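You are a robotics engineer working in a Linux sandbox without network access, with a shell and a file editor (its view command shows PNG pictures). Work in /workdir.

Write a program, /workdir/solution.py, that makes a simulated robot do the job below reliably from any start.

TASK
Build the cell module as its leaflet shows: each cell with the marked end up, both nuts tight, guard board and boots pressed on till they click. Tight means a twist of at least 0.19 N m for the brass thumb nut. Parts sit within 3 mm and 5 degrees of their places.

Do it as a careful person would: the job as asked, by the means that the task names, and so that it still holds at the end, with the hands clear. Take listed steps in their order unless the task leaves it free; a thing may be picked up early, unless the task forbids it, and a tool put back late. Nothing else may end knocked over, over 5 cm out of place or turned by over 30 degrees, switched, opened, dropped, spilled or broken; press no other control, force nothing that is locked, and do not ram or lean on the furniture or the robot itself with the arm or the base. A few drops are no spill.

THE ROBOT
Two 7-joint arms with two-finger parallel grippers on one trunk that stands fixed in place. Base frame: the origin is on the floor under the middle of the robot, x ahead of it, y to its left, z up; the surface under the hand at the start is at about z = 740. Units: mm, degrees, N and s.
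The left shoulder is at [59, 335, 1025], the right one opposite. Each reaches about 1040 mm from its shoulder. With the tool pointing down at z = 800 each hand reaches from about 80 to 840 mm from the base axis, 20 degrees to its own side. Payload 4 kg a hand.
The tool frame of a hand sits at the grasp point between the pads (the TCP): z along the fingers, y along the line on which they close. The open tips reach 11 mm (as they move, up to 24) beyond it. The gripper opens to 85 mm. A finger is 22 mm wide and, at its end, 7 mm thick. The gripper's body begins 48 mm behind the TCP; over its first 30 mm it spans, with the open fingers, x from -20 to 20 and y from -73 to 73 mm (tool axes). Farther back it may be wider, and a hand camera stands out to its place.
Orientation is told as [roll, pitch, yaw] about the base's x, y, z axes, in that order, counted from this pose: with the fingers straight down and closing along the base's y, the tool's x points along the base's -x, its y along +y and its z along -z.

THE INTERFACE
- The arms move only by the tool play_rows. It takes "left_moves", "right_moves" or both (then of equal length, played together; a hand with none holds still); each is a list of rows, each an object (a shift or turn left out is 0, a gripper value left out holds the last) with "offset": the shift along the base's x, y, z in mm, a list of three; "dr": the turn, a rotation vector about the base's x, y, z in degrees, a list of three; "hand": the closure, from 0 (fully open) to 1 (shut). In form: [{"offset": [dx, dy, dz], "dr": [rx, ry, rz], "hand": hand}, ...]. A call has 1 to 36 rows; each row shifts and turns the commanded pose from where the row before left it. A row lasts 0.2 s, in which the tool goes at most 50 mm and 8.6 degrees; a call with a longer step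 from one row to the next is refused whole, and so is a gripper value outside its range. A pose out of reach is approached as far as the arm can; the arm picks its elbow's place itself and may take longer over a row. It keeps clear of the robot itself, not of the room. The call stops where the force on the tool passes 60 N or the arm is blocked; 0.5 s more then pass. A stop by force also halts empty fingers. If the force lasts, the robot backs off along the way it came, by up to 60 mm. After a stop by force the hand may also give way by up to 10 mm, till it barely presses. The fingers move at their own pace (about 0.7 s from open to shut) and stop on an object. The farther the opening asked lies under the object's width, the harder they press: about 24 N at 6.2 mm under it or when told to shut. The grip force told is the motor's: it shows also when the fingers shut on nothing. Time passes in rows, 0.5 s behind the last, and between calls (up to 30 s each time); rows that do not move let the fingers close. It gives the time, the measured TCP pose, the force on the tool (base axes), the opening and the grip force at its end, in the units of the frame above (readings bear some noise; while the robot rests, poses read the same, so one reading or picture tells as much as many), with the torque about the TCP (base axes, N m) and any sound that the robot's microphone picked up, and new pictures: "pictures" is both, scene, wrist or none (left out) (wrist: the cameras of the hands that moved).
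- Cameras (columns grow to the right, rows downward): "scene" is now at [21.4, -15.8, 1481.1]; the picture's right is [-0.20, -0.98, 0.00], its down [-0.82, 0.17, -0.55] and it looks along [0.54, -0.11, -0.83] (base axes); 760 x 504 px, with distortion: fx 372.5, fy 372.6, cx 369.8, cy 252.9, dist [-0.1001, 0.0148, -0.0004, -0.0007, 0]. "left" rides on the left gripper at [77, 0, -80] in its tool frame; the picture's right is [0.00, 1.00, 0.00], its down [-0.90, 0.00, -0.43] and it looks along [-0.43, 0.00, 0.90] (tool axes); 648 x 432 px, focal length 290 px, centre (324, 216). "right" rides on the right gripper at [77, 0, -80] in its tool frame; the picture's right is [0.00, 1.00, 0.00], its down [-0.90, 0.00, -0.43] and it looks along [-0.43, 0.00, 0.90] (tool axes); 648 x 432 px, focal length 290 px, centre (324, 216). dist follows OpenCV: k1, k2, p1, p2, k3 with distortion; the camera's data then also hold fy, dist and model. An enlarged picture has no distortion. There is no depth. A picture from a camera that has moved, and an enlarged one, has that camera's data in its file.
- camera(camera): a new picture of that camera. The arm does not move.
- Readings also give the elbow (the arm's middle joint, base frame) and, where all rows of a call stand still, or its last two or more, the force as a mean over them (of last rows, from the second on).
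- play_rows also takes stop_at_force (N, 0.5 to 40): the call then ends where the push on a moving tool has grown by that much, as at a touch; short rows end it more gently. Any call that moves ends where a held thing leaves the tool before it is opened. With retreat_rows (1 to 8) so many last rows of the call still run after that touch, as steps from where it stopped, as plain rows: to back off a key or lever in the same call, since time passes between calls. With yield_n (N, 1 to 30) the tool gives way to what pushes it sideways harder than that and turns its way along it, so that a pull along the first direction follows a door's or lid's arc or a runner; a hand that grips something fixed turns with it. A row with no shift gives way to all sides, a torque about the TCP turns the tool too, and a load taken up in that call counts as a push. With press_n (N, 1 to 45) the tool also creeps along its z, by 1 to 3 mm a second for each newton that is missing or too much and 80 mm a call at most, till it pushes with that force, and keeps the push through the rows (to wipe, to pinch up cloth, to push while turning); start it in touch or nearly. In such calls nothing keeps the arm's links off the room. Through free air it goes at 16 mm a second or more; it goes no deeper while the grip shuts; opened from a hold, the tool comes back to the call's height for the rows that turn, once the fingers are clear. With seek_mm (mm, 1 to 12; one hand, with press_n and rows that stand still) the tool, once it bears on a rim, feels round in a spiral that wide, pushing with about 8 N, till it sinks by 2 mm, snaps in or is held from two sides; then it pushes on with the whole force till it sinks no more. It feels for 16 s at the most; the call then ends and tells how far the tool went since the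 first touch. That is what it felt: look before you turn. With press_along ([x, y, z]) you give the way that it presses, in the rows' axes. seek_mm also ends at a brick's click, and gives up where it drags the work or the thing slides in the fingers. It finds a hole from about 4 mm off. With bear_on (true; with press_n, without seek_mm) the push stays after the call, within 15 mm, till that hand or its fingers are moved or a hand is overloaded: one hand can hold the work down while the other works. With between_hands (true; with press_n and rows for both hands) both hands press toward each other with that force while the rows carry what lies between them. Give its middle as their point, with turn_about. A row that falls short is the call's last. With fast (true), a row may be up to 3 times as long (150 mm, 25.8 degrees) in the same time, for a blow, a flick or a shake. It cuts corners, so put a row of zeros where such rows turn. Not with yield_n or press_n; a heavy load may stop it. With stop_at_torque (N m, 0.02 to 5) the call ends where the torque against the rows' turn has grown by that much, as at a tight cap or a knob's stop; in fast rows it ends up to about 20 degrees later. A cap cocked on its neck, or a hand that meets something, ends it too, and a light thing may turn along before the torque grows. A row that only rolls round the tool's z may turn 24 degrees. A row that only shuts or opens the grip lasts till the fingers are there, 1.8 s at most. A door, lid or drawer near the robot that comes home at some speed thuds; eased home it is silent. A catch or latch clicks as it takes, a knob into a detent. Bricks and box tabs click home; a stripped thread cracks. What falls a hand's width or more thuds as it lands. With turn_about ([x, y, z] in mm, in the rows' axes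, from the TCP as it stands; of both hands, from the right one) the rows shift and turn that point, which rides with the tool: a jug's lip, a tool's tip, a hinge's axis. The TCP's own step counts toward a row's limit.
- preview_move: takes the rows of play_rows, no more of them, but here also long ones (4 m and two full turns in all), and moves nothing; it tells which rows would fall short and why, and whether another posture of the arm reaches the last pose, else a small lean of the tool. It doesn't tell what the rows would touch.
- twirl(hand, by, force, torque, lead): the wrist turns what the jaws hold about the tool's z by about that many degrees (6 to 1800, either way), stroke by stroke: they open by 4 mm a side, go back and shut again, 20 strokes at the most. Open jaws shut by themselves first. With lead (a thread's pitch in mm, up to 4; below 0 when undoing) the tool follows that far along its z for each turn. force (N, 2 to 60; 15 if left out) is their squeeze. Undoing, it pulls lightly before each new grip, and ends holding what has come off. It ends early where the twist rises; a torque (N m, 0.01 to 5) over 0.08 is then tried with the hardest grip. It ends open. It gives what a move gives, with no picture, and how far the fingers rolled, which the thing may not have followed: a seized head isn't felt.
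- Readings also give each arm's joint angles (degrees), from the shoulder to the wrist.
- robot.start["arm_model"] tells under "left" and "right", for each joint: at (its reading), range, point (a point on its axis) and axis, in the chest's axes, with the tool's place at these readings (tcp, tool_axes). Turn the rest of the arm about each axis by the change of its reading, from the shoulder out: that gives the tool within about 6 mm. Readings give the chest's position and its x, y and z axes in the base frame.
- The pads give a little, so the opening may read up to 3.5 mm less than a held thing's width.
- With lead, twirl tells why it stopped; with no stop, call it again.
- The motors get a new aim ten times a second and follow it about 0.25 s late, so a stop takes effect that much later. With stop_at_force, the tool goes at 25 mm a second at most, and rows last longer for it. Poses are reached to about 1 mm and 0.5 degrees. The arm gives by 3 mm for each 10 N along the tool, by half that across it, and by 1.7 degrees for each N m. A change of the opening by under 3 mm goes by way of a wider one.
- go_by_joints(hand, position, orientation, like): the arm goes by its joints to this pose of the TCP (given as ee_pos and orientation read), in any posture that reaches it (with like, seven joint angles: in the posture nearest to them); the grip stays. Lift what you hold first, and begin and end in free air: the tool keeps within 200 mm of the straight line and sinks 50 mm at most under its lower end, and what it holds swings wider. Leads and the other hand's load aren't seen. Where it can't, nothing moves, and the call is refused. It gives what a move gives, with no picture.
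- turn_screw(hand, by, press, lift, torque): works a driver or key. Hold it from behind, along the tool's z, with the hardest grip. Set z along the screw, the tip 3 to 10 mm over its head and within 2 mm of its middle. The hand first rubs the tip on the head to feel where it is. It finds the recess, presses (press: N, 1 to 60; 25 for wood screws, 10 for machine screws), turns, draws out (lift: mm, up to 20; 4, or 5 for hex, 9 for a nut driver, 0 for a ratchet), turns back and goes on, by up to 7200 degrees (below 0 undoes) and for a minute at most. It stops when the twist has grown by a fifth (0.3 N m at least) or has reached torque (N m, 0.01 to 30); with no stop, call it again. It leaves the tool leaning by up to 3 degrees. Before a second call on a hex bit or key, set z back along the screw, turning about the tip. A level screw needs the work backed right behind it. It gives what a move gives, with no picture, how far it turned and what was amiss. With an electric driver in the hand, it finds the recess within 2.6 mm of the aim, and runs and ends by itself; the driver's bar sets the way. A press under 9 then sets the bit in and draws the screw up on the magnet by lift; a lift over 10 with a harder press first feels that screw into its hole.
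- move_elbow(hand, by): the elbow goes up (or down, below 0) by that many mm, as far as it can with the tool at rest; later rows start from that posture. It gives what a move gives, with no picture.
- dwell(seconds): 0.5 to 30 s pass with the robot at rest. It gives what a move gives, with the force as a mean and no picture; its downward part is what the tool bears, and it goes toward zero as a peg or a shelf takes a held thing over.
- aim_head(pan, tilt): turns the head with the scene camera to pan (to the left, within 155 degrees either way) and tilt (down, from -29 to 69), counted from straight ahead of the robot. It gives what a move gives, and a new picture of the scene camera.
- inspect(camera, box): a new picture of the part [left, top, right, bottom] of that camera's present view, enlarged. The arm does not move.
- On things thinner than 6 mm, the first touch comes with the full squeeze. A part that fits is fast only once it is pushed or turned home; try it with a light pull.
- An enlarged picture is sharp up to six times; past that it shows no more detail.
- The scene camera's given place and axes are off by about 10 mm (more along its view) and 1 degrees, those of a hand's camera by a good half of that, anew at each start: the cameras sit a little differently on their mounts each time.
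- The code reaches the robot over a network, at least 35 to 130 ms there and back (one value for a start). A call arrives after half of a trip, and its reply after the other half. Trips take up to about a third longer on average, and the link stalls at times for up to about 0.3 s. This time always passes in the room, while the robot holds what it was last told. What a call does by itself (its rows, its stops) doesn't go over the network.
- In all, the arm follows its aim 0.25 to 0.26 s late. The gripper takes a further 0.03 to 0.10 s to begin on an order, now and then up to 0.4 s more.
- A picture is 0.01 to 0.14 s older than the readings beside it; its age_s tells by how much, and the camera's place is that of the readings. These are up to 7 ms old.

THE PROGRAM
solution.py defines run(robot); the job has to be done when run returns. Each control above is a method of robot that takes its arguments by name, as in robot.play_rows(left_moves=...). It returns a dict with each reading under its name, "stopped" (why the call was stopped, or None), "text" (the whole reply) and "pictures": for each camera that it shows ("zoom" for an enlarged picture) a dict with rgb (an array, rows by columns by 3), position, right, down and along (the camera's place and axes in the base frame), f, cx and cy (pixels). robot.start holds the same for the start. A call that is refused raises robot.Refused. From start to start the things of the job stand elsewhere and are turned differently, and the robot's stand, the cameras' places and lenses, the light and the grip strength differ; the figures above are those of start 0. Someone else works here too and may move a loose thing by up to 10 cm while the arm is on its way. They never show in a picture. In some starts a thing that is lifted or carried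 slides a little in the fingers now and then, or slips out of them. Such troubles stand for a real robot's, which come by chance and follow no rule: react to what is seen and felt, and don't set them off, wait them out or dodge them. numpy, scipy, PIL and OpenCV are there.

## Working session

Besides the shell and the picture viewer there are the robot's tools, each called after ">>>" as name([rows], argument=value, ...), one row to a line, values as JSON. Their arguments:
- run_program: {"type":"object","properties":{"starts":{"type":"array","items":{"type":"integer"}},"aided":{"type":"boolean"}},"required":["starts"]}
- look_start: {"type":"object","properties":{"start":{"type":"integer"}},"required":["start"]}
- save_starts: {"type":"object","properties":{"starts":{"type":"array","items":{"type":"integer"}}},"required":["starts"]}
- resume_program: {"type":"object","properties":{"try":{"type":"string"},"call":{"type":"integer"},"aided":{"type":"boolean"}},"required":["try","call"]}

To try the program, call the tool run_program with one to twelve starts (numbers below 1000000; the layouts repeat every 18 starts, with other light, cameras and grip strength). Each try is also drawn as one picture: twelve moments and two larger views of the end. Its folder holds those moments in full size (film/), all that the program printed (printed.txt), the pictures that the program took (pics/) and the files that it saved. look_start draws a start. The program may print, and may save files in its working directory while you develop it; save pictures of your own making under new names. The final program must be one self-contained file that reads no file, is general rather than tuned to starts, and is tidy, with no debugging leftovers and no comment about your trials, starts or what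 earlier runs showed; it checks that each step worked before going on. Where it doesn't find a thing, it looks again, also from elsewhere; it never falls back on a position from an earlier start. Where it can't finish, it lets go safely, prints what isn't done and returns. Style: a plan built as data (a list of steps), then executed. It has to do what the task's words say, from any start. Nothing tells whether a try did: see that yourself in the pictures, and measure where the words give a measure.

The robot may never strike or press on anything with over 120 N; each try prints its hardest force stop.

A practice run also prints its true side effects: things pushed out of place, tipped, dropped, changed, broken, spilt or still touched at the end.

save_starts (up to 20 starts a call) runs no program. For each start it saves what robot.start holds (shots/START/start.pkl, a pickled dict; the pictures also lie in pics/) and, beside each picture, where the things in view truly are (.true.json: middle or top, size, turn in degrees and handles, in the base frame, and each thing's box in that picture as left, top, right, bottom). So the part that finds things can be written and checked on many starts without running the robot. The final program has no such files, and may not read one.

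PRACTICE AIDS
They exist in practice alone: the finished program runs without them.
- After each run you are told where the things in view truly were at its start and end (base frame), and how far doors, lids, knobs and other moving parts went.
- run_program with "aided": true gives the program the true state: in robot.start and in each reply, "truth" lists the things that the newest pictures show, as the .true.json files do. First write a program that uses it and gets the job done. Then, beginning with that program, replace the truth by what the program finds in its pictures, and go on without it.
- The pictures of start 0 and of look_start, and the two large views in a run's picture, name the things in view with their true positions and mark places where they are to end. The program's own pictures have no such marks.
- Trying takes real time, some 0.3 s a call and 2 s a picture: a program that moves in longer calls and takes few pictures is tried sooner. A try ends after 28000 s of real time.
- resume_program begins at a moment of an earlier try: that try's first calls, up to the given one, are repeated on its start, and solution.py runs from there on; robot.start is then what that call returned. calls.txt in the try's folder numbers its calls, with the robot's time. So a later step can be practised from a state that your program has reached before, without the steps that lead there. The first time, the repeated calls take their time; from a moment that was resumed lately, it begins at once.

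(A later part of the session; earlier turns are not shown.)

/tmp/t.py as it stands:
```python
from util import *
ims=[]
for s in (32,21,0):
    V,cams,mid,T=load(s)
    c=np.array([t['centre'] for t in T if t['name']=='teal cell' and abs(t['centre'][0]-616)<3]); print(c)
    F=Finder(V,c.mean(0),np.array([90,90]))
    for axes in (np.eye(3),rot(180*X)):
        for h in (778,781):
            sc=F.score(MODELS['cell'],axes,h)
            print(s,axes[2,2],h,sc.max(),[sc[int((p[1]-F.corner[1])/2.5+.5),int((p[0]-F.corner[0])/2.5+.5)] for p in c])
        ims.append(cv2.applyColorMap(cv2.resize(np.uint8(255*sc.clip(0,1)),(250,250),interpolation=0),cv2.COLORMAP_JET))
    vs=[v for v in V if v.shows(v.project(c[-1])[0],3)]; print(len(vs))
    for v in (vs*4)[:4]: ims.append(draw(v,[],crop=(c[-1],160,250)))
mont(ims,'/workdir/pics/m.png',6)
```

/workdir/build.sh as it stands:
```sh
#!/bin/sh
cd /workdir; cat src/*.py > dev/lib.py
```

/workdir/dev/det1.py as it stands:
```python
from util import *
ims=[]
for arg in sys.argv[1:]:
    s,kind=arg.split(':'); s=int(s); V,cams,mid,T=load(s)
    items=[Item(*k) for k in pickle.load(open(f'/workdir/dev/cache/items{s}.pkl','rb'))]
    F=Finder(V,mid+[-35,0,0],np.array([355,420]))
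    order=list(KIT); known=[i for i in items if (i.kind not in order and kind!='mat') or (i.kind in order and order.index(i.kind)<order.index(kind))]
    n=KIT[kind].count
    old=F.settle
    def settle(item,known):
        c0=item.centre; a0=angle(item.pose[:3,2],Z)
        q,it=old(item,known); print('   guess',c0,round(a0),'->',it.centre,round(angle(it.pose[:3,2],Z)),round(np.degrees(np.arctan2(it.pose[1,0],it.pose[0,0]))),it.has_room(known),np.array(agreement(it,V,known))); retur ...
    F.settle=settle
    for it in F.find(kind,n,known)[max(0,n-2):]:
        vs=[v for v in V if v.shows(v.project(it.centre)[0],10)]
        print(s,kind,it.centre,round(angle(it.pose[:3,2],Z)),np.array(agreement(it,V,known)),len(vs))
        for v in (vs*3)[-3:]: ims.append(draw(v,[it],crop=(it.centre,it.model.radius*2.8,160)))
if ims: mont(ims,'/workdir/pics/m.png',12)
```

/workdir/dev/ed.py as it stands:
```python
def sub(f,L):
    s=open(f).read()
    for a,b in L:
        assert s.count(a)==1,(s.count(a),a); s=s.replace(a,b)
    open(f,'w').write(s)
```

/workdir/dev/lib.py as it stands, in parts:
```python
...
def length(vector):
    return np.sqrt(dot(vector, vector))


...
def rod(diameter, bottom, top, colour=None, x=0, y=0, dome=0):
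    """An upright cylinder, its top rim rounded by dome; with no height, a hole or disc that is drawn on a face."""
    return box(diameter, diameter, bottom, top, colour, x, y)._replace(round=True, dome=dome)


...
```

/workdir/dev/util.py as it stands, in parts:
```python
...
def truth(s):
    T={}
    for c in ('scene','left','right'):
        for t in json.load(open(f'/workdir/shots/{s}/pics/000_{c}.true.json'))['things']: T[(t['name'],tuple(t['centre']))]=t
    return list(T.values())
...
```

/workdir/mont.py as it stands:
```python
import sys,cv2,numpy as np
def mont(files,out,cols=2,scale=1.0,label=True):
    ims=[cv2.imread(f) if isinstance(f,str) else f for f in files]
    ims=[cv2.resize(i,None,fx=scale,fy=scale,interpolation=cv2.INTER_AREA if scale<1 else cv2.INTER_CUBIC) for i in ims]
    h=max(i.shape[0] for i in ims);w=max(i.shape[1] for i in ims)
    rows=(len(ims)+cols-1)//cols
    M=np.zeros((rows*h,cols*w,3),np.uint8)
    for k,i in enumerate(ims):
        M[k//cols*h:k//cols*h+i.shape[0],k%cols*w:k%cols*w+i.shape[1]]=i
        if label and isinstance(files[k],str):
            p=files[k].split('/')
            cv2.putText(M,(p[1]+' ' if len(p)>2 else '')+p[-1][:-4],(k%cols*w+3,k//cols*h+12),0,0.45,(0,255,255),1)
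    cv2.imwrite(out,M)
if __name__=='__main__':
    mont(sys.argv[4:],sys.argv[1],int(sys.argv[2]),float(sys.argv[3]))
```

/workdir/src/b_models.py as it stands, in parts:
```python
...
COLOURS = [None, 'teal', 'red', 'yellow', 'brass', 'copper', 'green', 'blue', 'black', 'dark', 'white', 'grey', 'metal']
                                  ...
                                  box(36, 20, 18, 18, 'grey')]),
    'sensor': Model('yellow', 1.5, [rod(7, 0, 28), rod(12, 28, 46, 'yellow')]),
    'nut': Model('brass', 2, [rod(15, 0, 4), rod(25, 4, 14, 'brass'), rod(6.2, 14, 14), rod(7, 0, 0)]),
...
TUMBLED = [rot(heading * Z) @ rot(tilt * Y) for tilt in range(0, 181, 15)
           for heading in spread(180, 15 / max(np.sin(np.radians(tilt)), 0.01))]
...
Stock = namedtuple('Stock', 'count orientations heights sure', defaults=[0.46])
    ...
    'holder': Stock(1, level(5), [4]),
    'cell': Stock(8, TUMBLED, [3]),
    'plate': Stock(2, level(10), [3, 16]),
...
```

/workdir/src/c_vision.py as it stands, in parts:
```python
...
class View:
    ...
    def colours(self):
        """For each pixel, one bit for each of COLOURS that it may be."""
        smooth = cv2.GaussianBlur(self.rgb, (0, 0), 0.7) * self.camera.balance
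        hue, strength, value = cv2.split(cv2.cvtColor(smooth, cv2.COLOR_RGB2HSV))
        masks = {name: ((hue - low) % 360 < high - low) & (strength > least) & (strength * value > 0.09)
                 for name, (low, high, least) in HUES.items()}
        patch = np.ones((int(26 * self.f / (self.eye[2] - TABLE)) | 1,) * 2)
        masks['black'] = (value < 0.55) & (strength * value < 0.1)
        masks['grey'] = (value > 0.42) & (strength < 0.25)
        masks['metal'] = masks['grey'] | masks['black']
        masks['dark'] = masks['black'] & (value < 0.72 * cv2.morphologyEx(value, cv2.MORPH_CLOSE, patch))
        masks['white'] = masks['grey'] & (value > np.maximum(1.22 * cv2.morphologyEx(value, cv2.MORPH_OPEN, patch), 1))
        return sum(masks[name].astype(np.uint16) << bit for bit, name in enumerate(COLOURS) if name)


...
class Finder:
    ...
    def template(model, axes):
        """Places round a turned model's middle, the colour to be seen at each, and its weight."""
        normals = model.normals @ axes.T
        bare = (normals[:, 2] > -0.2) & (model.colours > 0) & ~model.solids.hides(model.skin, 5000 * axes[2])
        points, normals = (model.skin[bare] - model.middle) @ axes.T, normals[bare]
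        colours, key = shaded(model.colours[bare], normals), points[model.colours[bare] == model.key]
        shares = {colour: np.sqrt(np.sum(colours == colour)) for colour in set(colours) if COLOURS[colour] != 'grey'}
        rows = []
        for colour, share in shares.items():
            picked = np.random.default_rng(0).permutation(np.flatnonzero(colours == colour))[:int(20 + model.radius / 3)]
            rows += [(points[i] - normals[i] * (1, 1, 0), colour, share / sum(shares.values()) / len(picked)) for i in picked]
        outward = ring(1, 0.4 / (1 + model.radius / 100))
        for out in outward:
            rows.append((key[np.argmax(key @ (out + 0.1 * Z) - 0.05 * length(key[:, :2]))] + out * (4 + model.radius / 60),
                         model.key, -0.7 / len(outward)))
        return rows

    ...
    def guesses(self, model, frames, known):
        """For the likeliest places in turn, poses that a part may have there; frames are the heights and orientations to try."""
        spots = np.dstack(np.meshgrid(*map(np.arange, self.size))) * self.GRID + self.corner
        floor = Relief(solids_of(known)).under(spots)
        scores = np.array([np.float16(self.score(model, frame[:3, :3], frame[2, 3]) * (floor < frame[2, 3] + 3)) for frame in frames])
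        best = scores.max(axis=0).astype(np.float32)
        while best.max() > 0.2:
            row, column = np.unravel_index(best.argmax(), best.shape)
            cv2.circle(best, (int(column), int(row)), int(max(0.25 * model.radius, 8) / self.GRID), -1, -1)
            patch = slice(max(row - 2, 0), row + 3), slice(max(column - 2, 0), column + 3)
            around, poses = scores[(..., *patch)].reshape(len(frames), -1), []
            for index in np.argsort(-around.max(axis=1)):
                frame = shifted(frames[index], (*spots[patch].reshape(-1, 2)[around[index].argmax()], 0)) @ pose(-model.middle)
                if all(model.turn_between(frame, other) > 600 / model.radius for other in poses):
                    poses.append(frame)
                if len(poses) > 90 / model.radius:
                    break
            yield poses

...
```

View /workdir/pics/m.png

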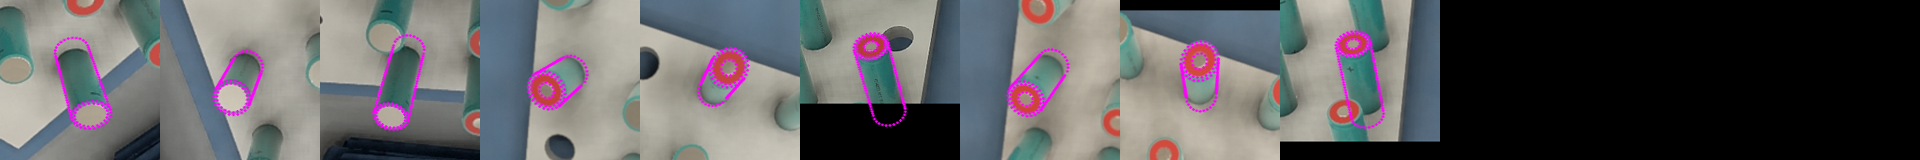

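```bash
cd /workdir/dev; ulimit -v 2500000; cp /tmp/t.py t.py; timeout 500 python t.py
```

```text
[[616. 250. 781.]
 [616. 305. 781.]]
32 1.0 778 0.3714392 [np.float32(0.33866927), np.float32(0.3714392)]
32 1.0 781 0.41004023 [np.float32(0.34783334), np.float32(0.41004023)]
32 -1.0 778 0.4888168 [np.float32(0.27049866), np.float32(0.29515025)]
32 -1.0 781 0.5096725 [np.float32(0.22818458), np.float32(0.2683817)]
6
[[616.  40. 781.]
 [616.  95. 781.]]
21 1.0 778 0.34494096 [np.float32(0.311461), np.float32(0.34494096)]
21 1.0 781 0.3451778 [np.float32(0.33075026), np.float32(0.3451778)]
21 -1.0 778 0.5138209 [np.float32(0.23359986), np.float32(0.24328607)]
21 -1.0 781 0.52892554 [np.float32(0.21864013), np.float32(0.19283162)]
6
[[616. 150. 781.]
 [616. 205. 781.]]
0 1.0 778 0.33907896 [np.float32(0.33907896), np.float32(0.2912167)]
0 1.0 781 0.34827864 [np.float32(0.34827864), np.float32(0.29024282)]
0 -1.0 778 0.48593873 [np.float32(0.26140243), np.float32(0.20218898)]
0 -1.0 781 0.5006799 [np.float32(0.20653188), np.float32(0.15720925)]
3
```

View /workdir/pics/m.png

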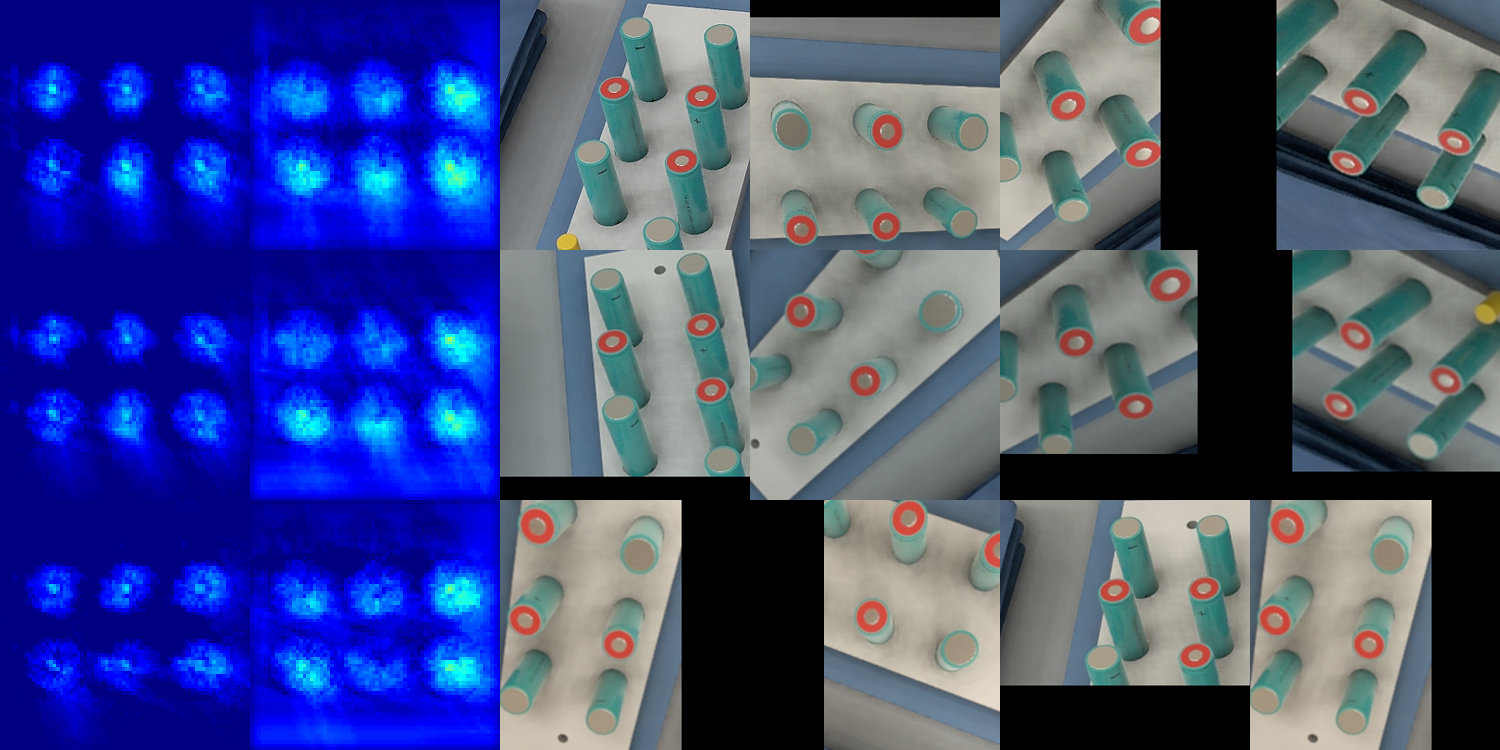

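```bash
cd /workdir && python - <<'EOF'
import sys; sys.path.insert(0,'dev')
from ed import sub
sub('src/c_vision.py',[("{colour: np.sqrt(np.sum(colours == colour)) for colour in set(colours) if COLOURS[colour] != 'grey'}","{colour: np.sum(colours == colour) ** 0.15 for colour in set(colours) if COLOURS[colour] not in ('grey', 'metal')}"),
("-0.7 / len(outward)","-0.5 / len(outward)")])
sub('src/b_models.py',[("'cell': Stock(8, TUMBLED, [3]),","'cell': Stock(8, TUMBLED, [4]),")])
EOF
./build.sh; cd dev; ulimit -v 2500000; timeout 560 python det.py 18 21 22 24 25 29 30 31 32 35 3 5 12 14 4 13 0 7 11 17
```

```text
18 14+17s mat54 lea61 bas54 cov53 hol76 cel51 pla70 boa51 sen72 nut46 red79 bla70 sle65
21 13+29s mat51 lea60 bas52 cov53 hol69 cel42 ERR54 MISSING pla67 boa48 sen63 nut45 red69 bla62 sle63
22 14+17s mat56 lea59 bas61 cov64 hol78 cel60 pla76 boa59 sen62 nut51 red73 bla60 sle71
24 15+16s mat55 lea65 bas66 cov59 hol80 cel55 pla77 boa56 sen64 nut52 red78 bla70 sle72
25 15+15s mat57 lea63 bas60 cov51 hol77 cel53 pla72 boa54 sen74 nut48 red76 bla66 sle79
29 15+24s mat56 lea64 bas66 cov57 hol80 cel54 pla75 boa57 sen47 ERR64 nut57 red72 bla66 sle73
30 14+21s mat52 lea63 bas63 cov66 hol77 cel51 pla73 boa58 sen73 nut55 red78 bla70 sle65
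31 18+27s mat57 lea63 bas60 cov58 hol82 cel62 pla78 boa54 sen68 nut48 red61 bla72 sle71
32 14+27s mat59 lea69 bas65 cov70 hol82 cel55 pla79 boa62 sen70 nut58 red74 bla75 sle77
35 15+15s mat51 lea62 bas64 cov53 hol78 cel53 pla75 boa62 sen60 nut55 red66 bla72 sle69
3 15+29s mat51 lea61 bas63 cov59 hol79 cel39 ERR51 MISSING pla73 boa57 sen57 nut53 red61 bla70 sle67
5 12+14s mat58 lea68 bas71 cov60 hol85 cel65 pla81 boa59 sen66 nut56 red80 bla72 sle71
12 17+23s mat51 lea53 bas57 cov59 hol66 cel38 ERR55 MISSING pla69 boa54 sen60 nut53 red64 bla68 sle50
14 12+32s mat54 lea52 bas63 cov55 hol76 cel40 ERR3 pla73 boa56 sen50 nut55 red60 bla57 sle64
4 13+16s mat53 lea55 bas58 cov58 hol79 cel57 pla72 boa59 sen61 nut55 red68 bla64 sle69
13 14+29s mat51 lea55 bas60 cov52 hol74 cel44 ERR3 pla71 boa59 sen62 nut54 red60 bla65 sle63 ERR4
0 13+25s mat55 lea64 bas70 cov60 hol79 cel47 pla72 boa60 sen63 nut60 red72 bla71 sle64
7 20+42s mat47 lea38 bas55 cov51 hol61 cel35 ERR4 pla64 boa46 sen65 nut47 red49 bla50 sle60
11 16+42s mat48 lea49 bas52 cov49 hol72 cel38 ERR99 MISSING pla67 ERR3 boa46 sen39 ERR3 nut45 red52 bla39 sle64 ERR99 MISSING
17 15+26s mat54 lea52 bas65 cov52 hol71 cel61 pla73 boa50 sen64 nut49 red55 bla54 sle59
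```

```bash
cd /workdir/dev; ulimit -v 2500000; timeout 500 python det1.py 21:cell 29:sensor | head -70; python - <<'EOF'
from util import *
for s in (3,11):
    for t in truth(s):
        if t['name'] in ('teal cell','temperature sensor') and t['tilt'] not in (0,180): print(s,t['centre'],{k:v for k,v in t.items() if k not in('name','centre','box')})
EOF
```

```text
   guess [425.5  86.5 779. ] 180 -> [421.88  84.85 780.74] 175 -110 True [0.18 0.62]
   guess [433.   91.5 779. ] 180 -> [435.14  90.49 777.23] 178 85 True [0.22 0.24]
   guess [563.  39. 779.] 0 -> [563.76  40.54 780.27] 1 8 True [0.56 0.87]
   guess [615.5  96.5 779. ] 0 -> [615.82  94.68 780.49] 1 174 True [0.48 0.87]
   guess [668.  39. 779.] 180 -> [670.28  40.73 779.66] 178 -102 True [0.63 0.92]
   guess [423.  89. 779.] 180 -> [424.34  90.9  783.99] 176 179 True [0.17 0.58]
   guess [615.5  41.5 779. ] 0 -> [616.36  40.33 780.34] 0 120 True [0.49 0.9 ]
   guess [670.5  96.5 779. ] 180 -> [667.6   95.16 780.19] 178 -143 True [0.55 0.9 ]
   guess [415.5  79.  779. ] 180 -> [415.44  84.76 778.15] 174 -125 True [0.21 0.7 ]
   guess [563.  94. 779.] 180 -> [562.18  94.28 780.2 ] 179 -160 True [0.58 0.94]
   guess [440.5  91.5 779. ] 180 -> [442.22  91.05 783.06] 174 -147 True [0.22 0.37]
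   guess [423.  84. 779.] 180 -> [416.01  84.98 777.09] 174 -100 True [0.21 0.69]
   guess [405.5  89.  779. ] 180 -> [411.85  87.46 772.94] 171 -133 True [0.23 0.7 ]
   guess [423.    86.5  754.42] 90 -> [425.57  90.7  749.76] 91 84 True [0.54 0.86]
   guess [423.    91.5  754.42] 90 -> [425.75  94.81 747.58] 89 -75 True [0.22 0.45]
   guess [423.    81.5  754.42] 90 -> [426.02  83.9  751.67] 90 -122 True [0.15 0.4 ]
   guess [ 638.   -448.5   754.42] 90 -> [ 638.33 -443.91  757.93] 88 -175 True [0.17 0.09]
   guess [ 673.   -448.5   754.42] 90 -> [ 671.4  -444.13  755.56] 91 -126 True [0.13 0.13]
   guess [ 633.   -451.    754.42] 90 -> [ 632.86 -459.71  751.78] 89 143 False [0.16 0.22]
   guess [ 628.   -446.    754.42] 90 -> [ 633.3  -446.67  752.  ] 75 32 False [0.2  0.01]
   guess [ 678.   -451.    754.42] 90 -> [ 684.02 -455.81  755.09] 93 -112 False [0.15 0.23]
   guess [ 683.   -446.    754.42] 90 -> [ 681.76 -445.27  752.99] 98 -135 True [0.2  0.23]
   guess [ 625.5  -446.    754.42] 90 -> [ 617.83 -445.82  758.94] 98 -157 True [0.16 0.24]
   guess [ 623.   -441.    754.42] 90 -> [ 618.58 -448.94  749.27] 88 89 True [0.32 0.24]
   guess [ 683.   -443.5   754.42] 90 -> [ 678.23 -437.42  756.16] 94 51 True [0.2  0.21]
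   guess [ 688.   -438.5   754.42] 90 -> [ 687.1  -448.18  749.7 ] 88 86 True [0.26 0.24]
   guess [ 678.   -448.5   754.42] 90 -> [ 665.25 -446.35  762.68] 98 -77 False [0.11 0.07]
   guess [ 623.   -436.    754.42] 90 -> [ 630.73 -433.55  755.95] 97 142 True [0.23 0.24]
   guess [ 628.   -441.    754.42] 90 -> [ 635.81 -442.13  754.33] 94 145 True [0.18 0.  ]
   guess [ 623.   -431.    754.42] 90 -> [ 627.51 -423.73  760.72] 97 -124 True [0.1  0.05]
   guess [518.    31.5  780.51] 165 -> [511.76  32.64 778.38] 161 180 True [0.17 0.5 ]
   guess [520.5   36.5  779.52] 150 -> [520.81  39.42 776.56] 150 -46 True [0.14 0.58]
   guess [513.    36.5  779.52] 150 -> [511.49  38.97 779.75] 149 108 True [0.17 0.41]
   guess [513.    49.   779.52] 150 -> [512.25  51.6  779.84] 150 124 True [0.18 0.57]
   guess [515.5   46.5  780.51] 165 -> [516.32  42.82 778.15] 161 21 True [0.18 0.66]
   guess [518.    44.   776.12] 135 -> [520.81  40.97 772.3 ] 129 -5 True [0.14 0.57]
   guess [520.5   41.5  779.52] 150 -> [517.02  40.56 778.62] 160 -121 True [0.21 0.69]
   guess [520.5   39.   780.51] 165 -> [520.14  42.02 778.37] 163 -86 True [0.18 0.57]
   guess [515.5   36.5  779.52] 150 -> [513.91  40.17 779.86] 151 -18 True [0.14 0.37]
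   guess [615.5   86.5  780.51] 15 -> [615.6   94.65 780.52] 1 110 True [0.48 0.87]
   guess [615.5   91.5  779.52] 150 -> [615.11  93.83 780.08] 152 9 True [0.17 0.51]
   guess [615.5   89.   776.12] 135 -> [615.97  88.59 769.47] 139 4 True [0.14 0.53]
   guess [505.5   31.5  779.52] 150 -> [505.05  33.66 775.51] 153 -165 True [0.17 0.52]
   guess [510.5   31.5  780.51] 165 -> [508.73  32.63 778.99] 161 146 True [0.23 0.52]
   guess [500.5   36.5  780.51] 165 -> [493.95  29.95 782.31] 165 174 True [0.18 0.29]
   guess [500.5   39.   780.51] 165 -> [503.52  39.5  778.51] 160 -120 True [0.18 0.45]
   guess [505.5   34.   779.52] 150 -> [505.1   33.71 775.38] 153 -156 True [0.18 0.53]
   guess [505.5   36.5  776.12] 135 -> [502.71  36.49 772.7 ] 146 -176 True [0.15 0.39]
   guess [508.    46.5  780.51] 165 -> [509.34  46.67 779.27] 161 82 True [0.18 0.66]
   guess [505.5   49.   779.52] 150 -> [503.53  47.02 779.19] 153 46 True [0.18 0.52]
   guess [508.    49.   776.12] 135 -> [503.98  51.4  776.17] 140 119 True [0.13 0.42]
21 cell [615.6   94.65 780.52] 1 [0.48 0.86] 6
   guess [ 821.5 -133.5  766. ] 180 -> [ 820.97 -140.13  750.22] 161 -177 False [0.21 0.5 ]
   guess [ 824.  -158.5  766. ] 180 -> [ 828.62 -163.03  771.27] 14 173 True [0.11 0.04]
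   guess [521.5 191.5 766. ] 180 -> [523.57 189.65 763.81] 170 -53 True [0.22 0.83]
   guess [ 841.5 -243.5  766. ] 180 -> [ 842.83 -246.32  769.02] 19 176 True [0.13 0.2 ]
   guess [ 821.5 -141.   766. ] 180 -> [ 815.49 -137.01  757.05] 169 -177 False [0.12 0.03]
   guess [ 829.  -173.5  766. ] 180 -> [ 816.47 -175.9   772.62] 157 179 False [0.06 0.5 ]
   guess [519. 189. 749.] 90 -> [517.56 189.11 744.9 ] 90 -8 True [0.3  0.87]
   guess [524.  186.5 749. ] 90 -> [524.91 194.44 749.22] 82 120 True [0.25 0.71]
   guess [514. 184. 749.] 90 -> [516.69 183.04 748.2 ] 95 -102 True [0.18 0.58]
   guess [514. 194. 749.] 90 -> [516.52 198.73 745.09] 88 -128 True [0.25 0.62]
   guess [519.  176.5 749. ] 90 -> [516.92 174.3  743.6 ] 88 15 True [0.28 0.84]
   guess [524. 179. 749.] 90 -> [532.46 179.96 743.36] 78 122 True [0.26 0.66]
   guess [514. 179. 749.] 90 -> [516.3  179.55 747.41] 89 129 True [0.19 0.6 ]
   guess [514.  181.5 749. ] 90 -> [514.98 182.49 752.16] 91 -90 True [0.15 0.33]
   guess [526.5 179.  749. ] 90 -> [532.84 179.66 742.84] 79 166 True [0.26 0.64]
   guess [521.5 181.5 749. ] 90 -> [516.9  174.33 743.58] 88 12 True [0.28 0.84]
   guess [531.5 181.5 749. ] 90 -> [536.75 181.23 749.64] 109 -59 True [0.25 0.61]
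   guess [531.5 184.  749. ] 90 -> [535.87 185.72 752.18] 112 15 True [0.21 0.6 ]
3 [425.0, 91.0, 750.0] {'size': [21.0, 21.0, 70.0], 'yaw': -90.0, 'tilt': 90, 'foot_top_z': [739.0, 762.0]}
11 [568.0, 258.0, 760.0] {'size': [12.0, 12.0, 46.0], 'yaw': 96.0, 'tilt': 58, 'foot_top_z': [741.0, 780.0]}
```

View /workdir/pics/m.png

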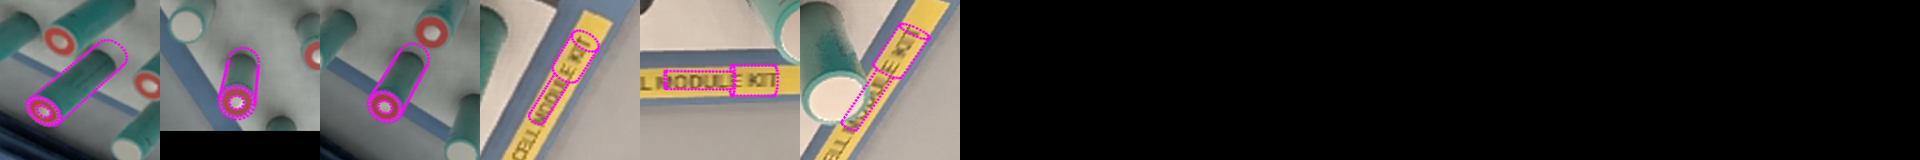

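```bash
cd /workdir && python - <<'EOF'
import sys; sys.path.insert(0,'dev')
from ed import sub
sub('src/c_vision.py',[("masks['metal'] = masks['grey'] | masks['black']","masks['metal'] = masks['grey'] | masks['black'] | masks['blue']"),
("            cv2.circle(best, (int(column), int(row)), int(max(0.25 * model.radius, 8) / self.GRID), -1, -1)\n",
"            away = length(spots - spots[row, column])\n            best *= np.where(away < 6 + model.radius / 10, 0, np.where(away < 6 + model.radius, 0.7, 1))\n"),
("while best.max() > 0.2:","while best.max() > 0.15:")])
sub('src/b_models.py',[("rod(7, 0, 28)","rod(7, 0, 28, 'metal')")])
EOF
./build.sh; cd dev; ulimit -v 2500000; timeout 570 python det.py 18 21 22 24 25 29 30 31 32 35 3 5 12 14 4 13 0 7 11 17
```

```text
18 16+18s mat54 lea61 bas55 cov53 hol76 cel51 pla70 boa52 sen71 nut48 red79 bla69 sle65
21 18+25s mat53 lea61 bas52 cov53 hol69 cel42 pla67 boa48 sen63 nut45 red67 bla64 sle63
22 15+16s mat56 lea59 bas61 cov64 hol78 cel60 pla76 boa59 sen63 nut50 red72 bla60 sle71
24 12+13s mat55 lea65 bas67 cov59 hol80 cel55 pla77 boa57 sen60 nut51 red77 bla70 sle72
25 14+17s mat57 lea63 bas61 cov51 hol77 cel52 pla72 boa54 sen72 nut48 red75 bla66 sle79
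29 13+28s mat56 lea64 bas67 cov57 hol80 cel54 pla75 boa58 sen60 nut57 red72 bla65 sle73
30 16+18s mat52 lea62 bas64 cov65 hol77 cel50 pla73 boa59 sen71 nut54 red77 bla70 sle65
31 16+25s mat57 lea64 bas61 cov58 hol82 cel63 pla78 boa54 sen65 nut48 red61 bla72 sle71
32 14+27s mat59 lea69 bas65 cov70 hol82 cel56 pla78 boa65 sen66 nut58 red75 bla76 sle78
35 14+14s mat51 lea62 bas64 cov53 hol78 cel53 pla75 boa62 sen58 nut55 red67 bla71 sle69
3 17+21s mat52 lea61 bas63 cov58 hol77 cel40 pla74 boa59 sen58 nut53 red71 bla68 sle68
5 13+16s mat58 lea67 bas72 cov61 hol85 cel66 pla81 boa60 sen63 nut57 red80 bla73 sle71
12 16+19s mat52 lea54 bas57 cov59 hol65 cel40 ERR3 pla70 boa56 sen58 nut52 red65 bla66 sle52
14 13+27s mat54 lea53 bas62 cov56 hol74 cel40 ERR3 pla73 boa51 sen51 nut55 red60 bla56 sle65
4 11+14s mat53 lea55 bas58 ERR3 cov59 hol78 cel58 pla73 boa61 sen61 nut55 red67 bla65 sle67
13 13+20s mat52 lea55 bas60 cov52 hol73 cel52 pla68 boa61 sen59 nut54 red60 bla69 sle64 ERR4
0 10+16s mat55 lea64 bas70 cov60 hol78 cel48 pla73 boa61 sen63 nut60 red72 bla70 sle64
7 16+21s mat48 lea42 bas54 ERR3 cov56 ERR3 hol54 cel50 ERR3 pla56 ERR3 boa42 sen60 nut46 red59 bla59 sle64 ERR5
11 13+24s mat49 lea49 bas56 cov48 hol62 cel46 pla61 boa45 sen47 nut46 red52 bla37 sle53
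17 10+15s mat54 lea52 bas64 cov52 hol71 cel61 pla73 boa50 sen63 nut49 red55 bla55 sle59
```

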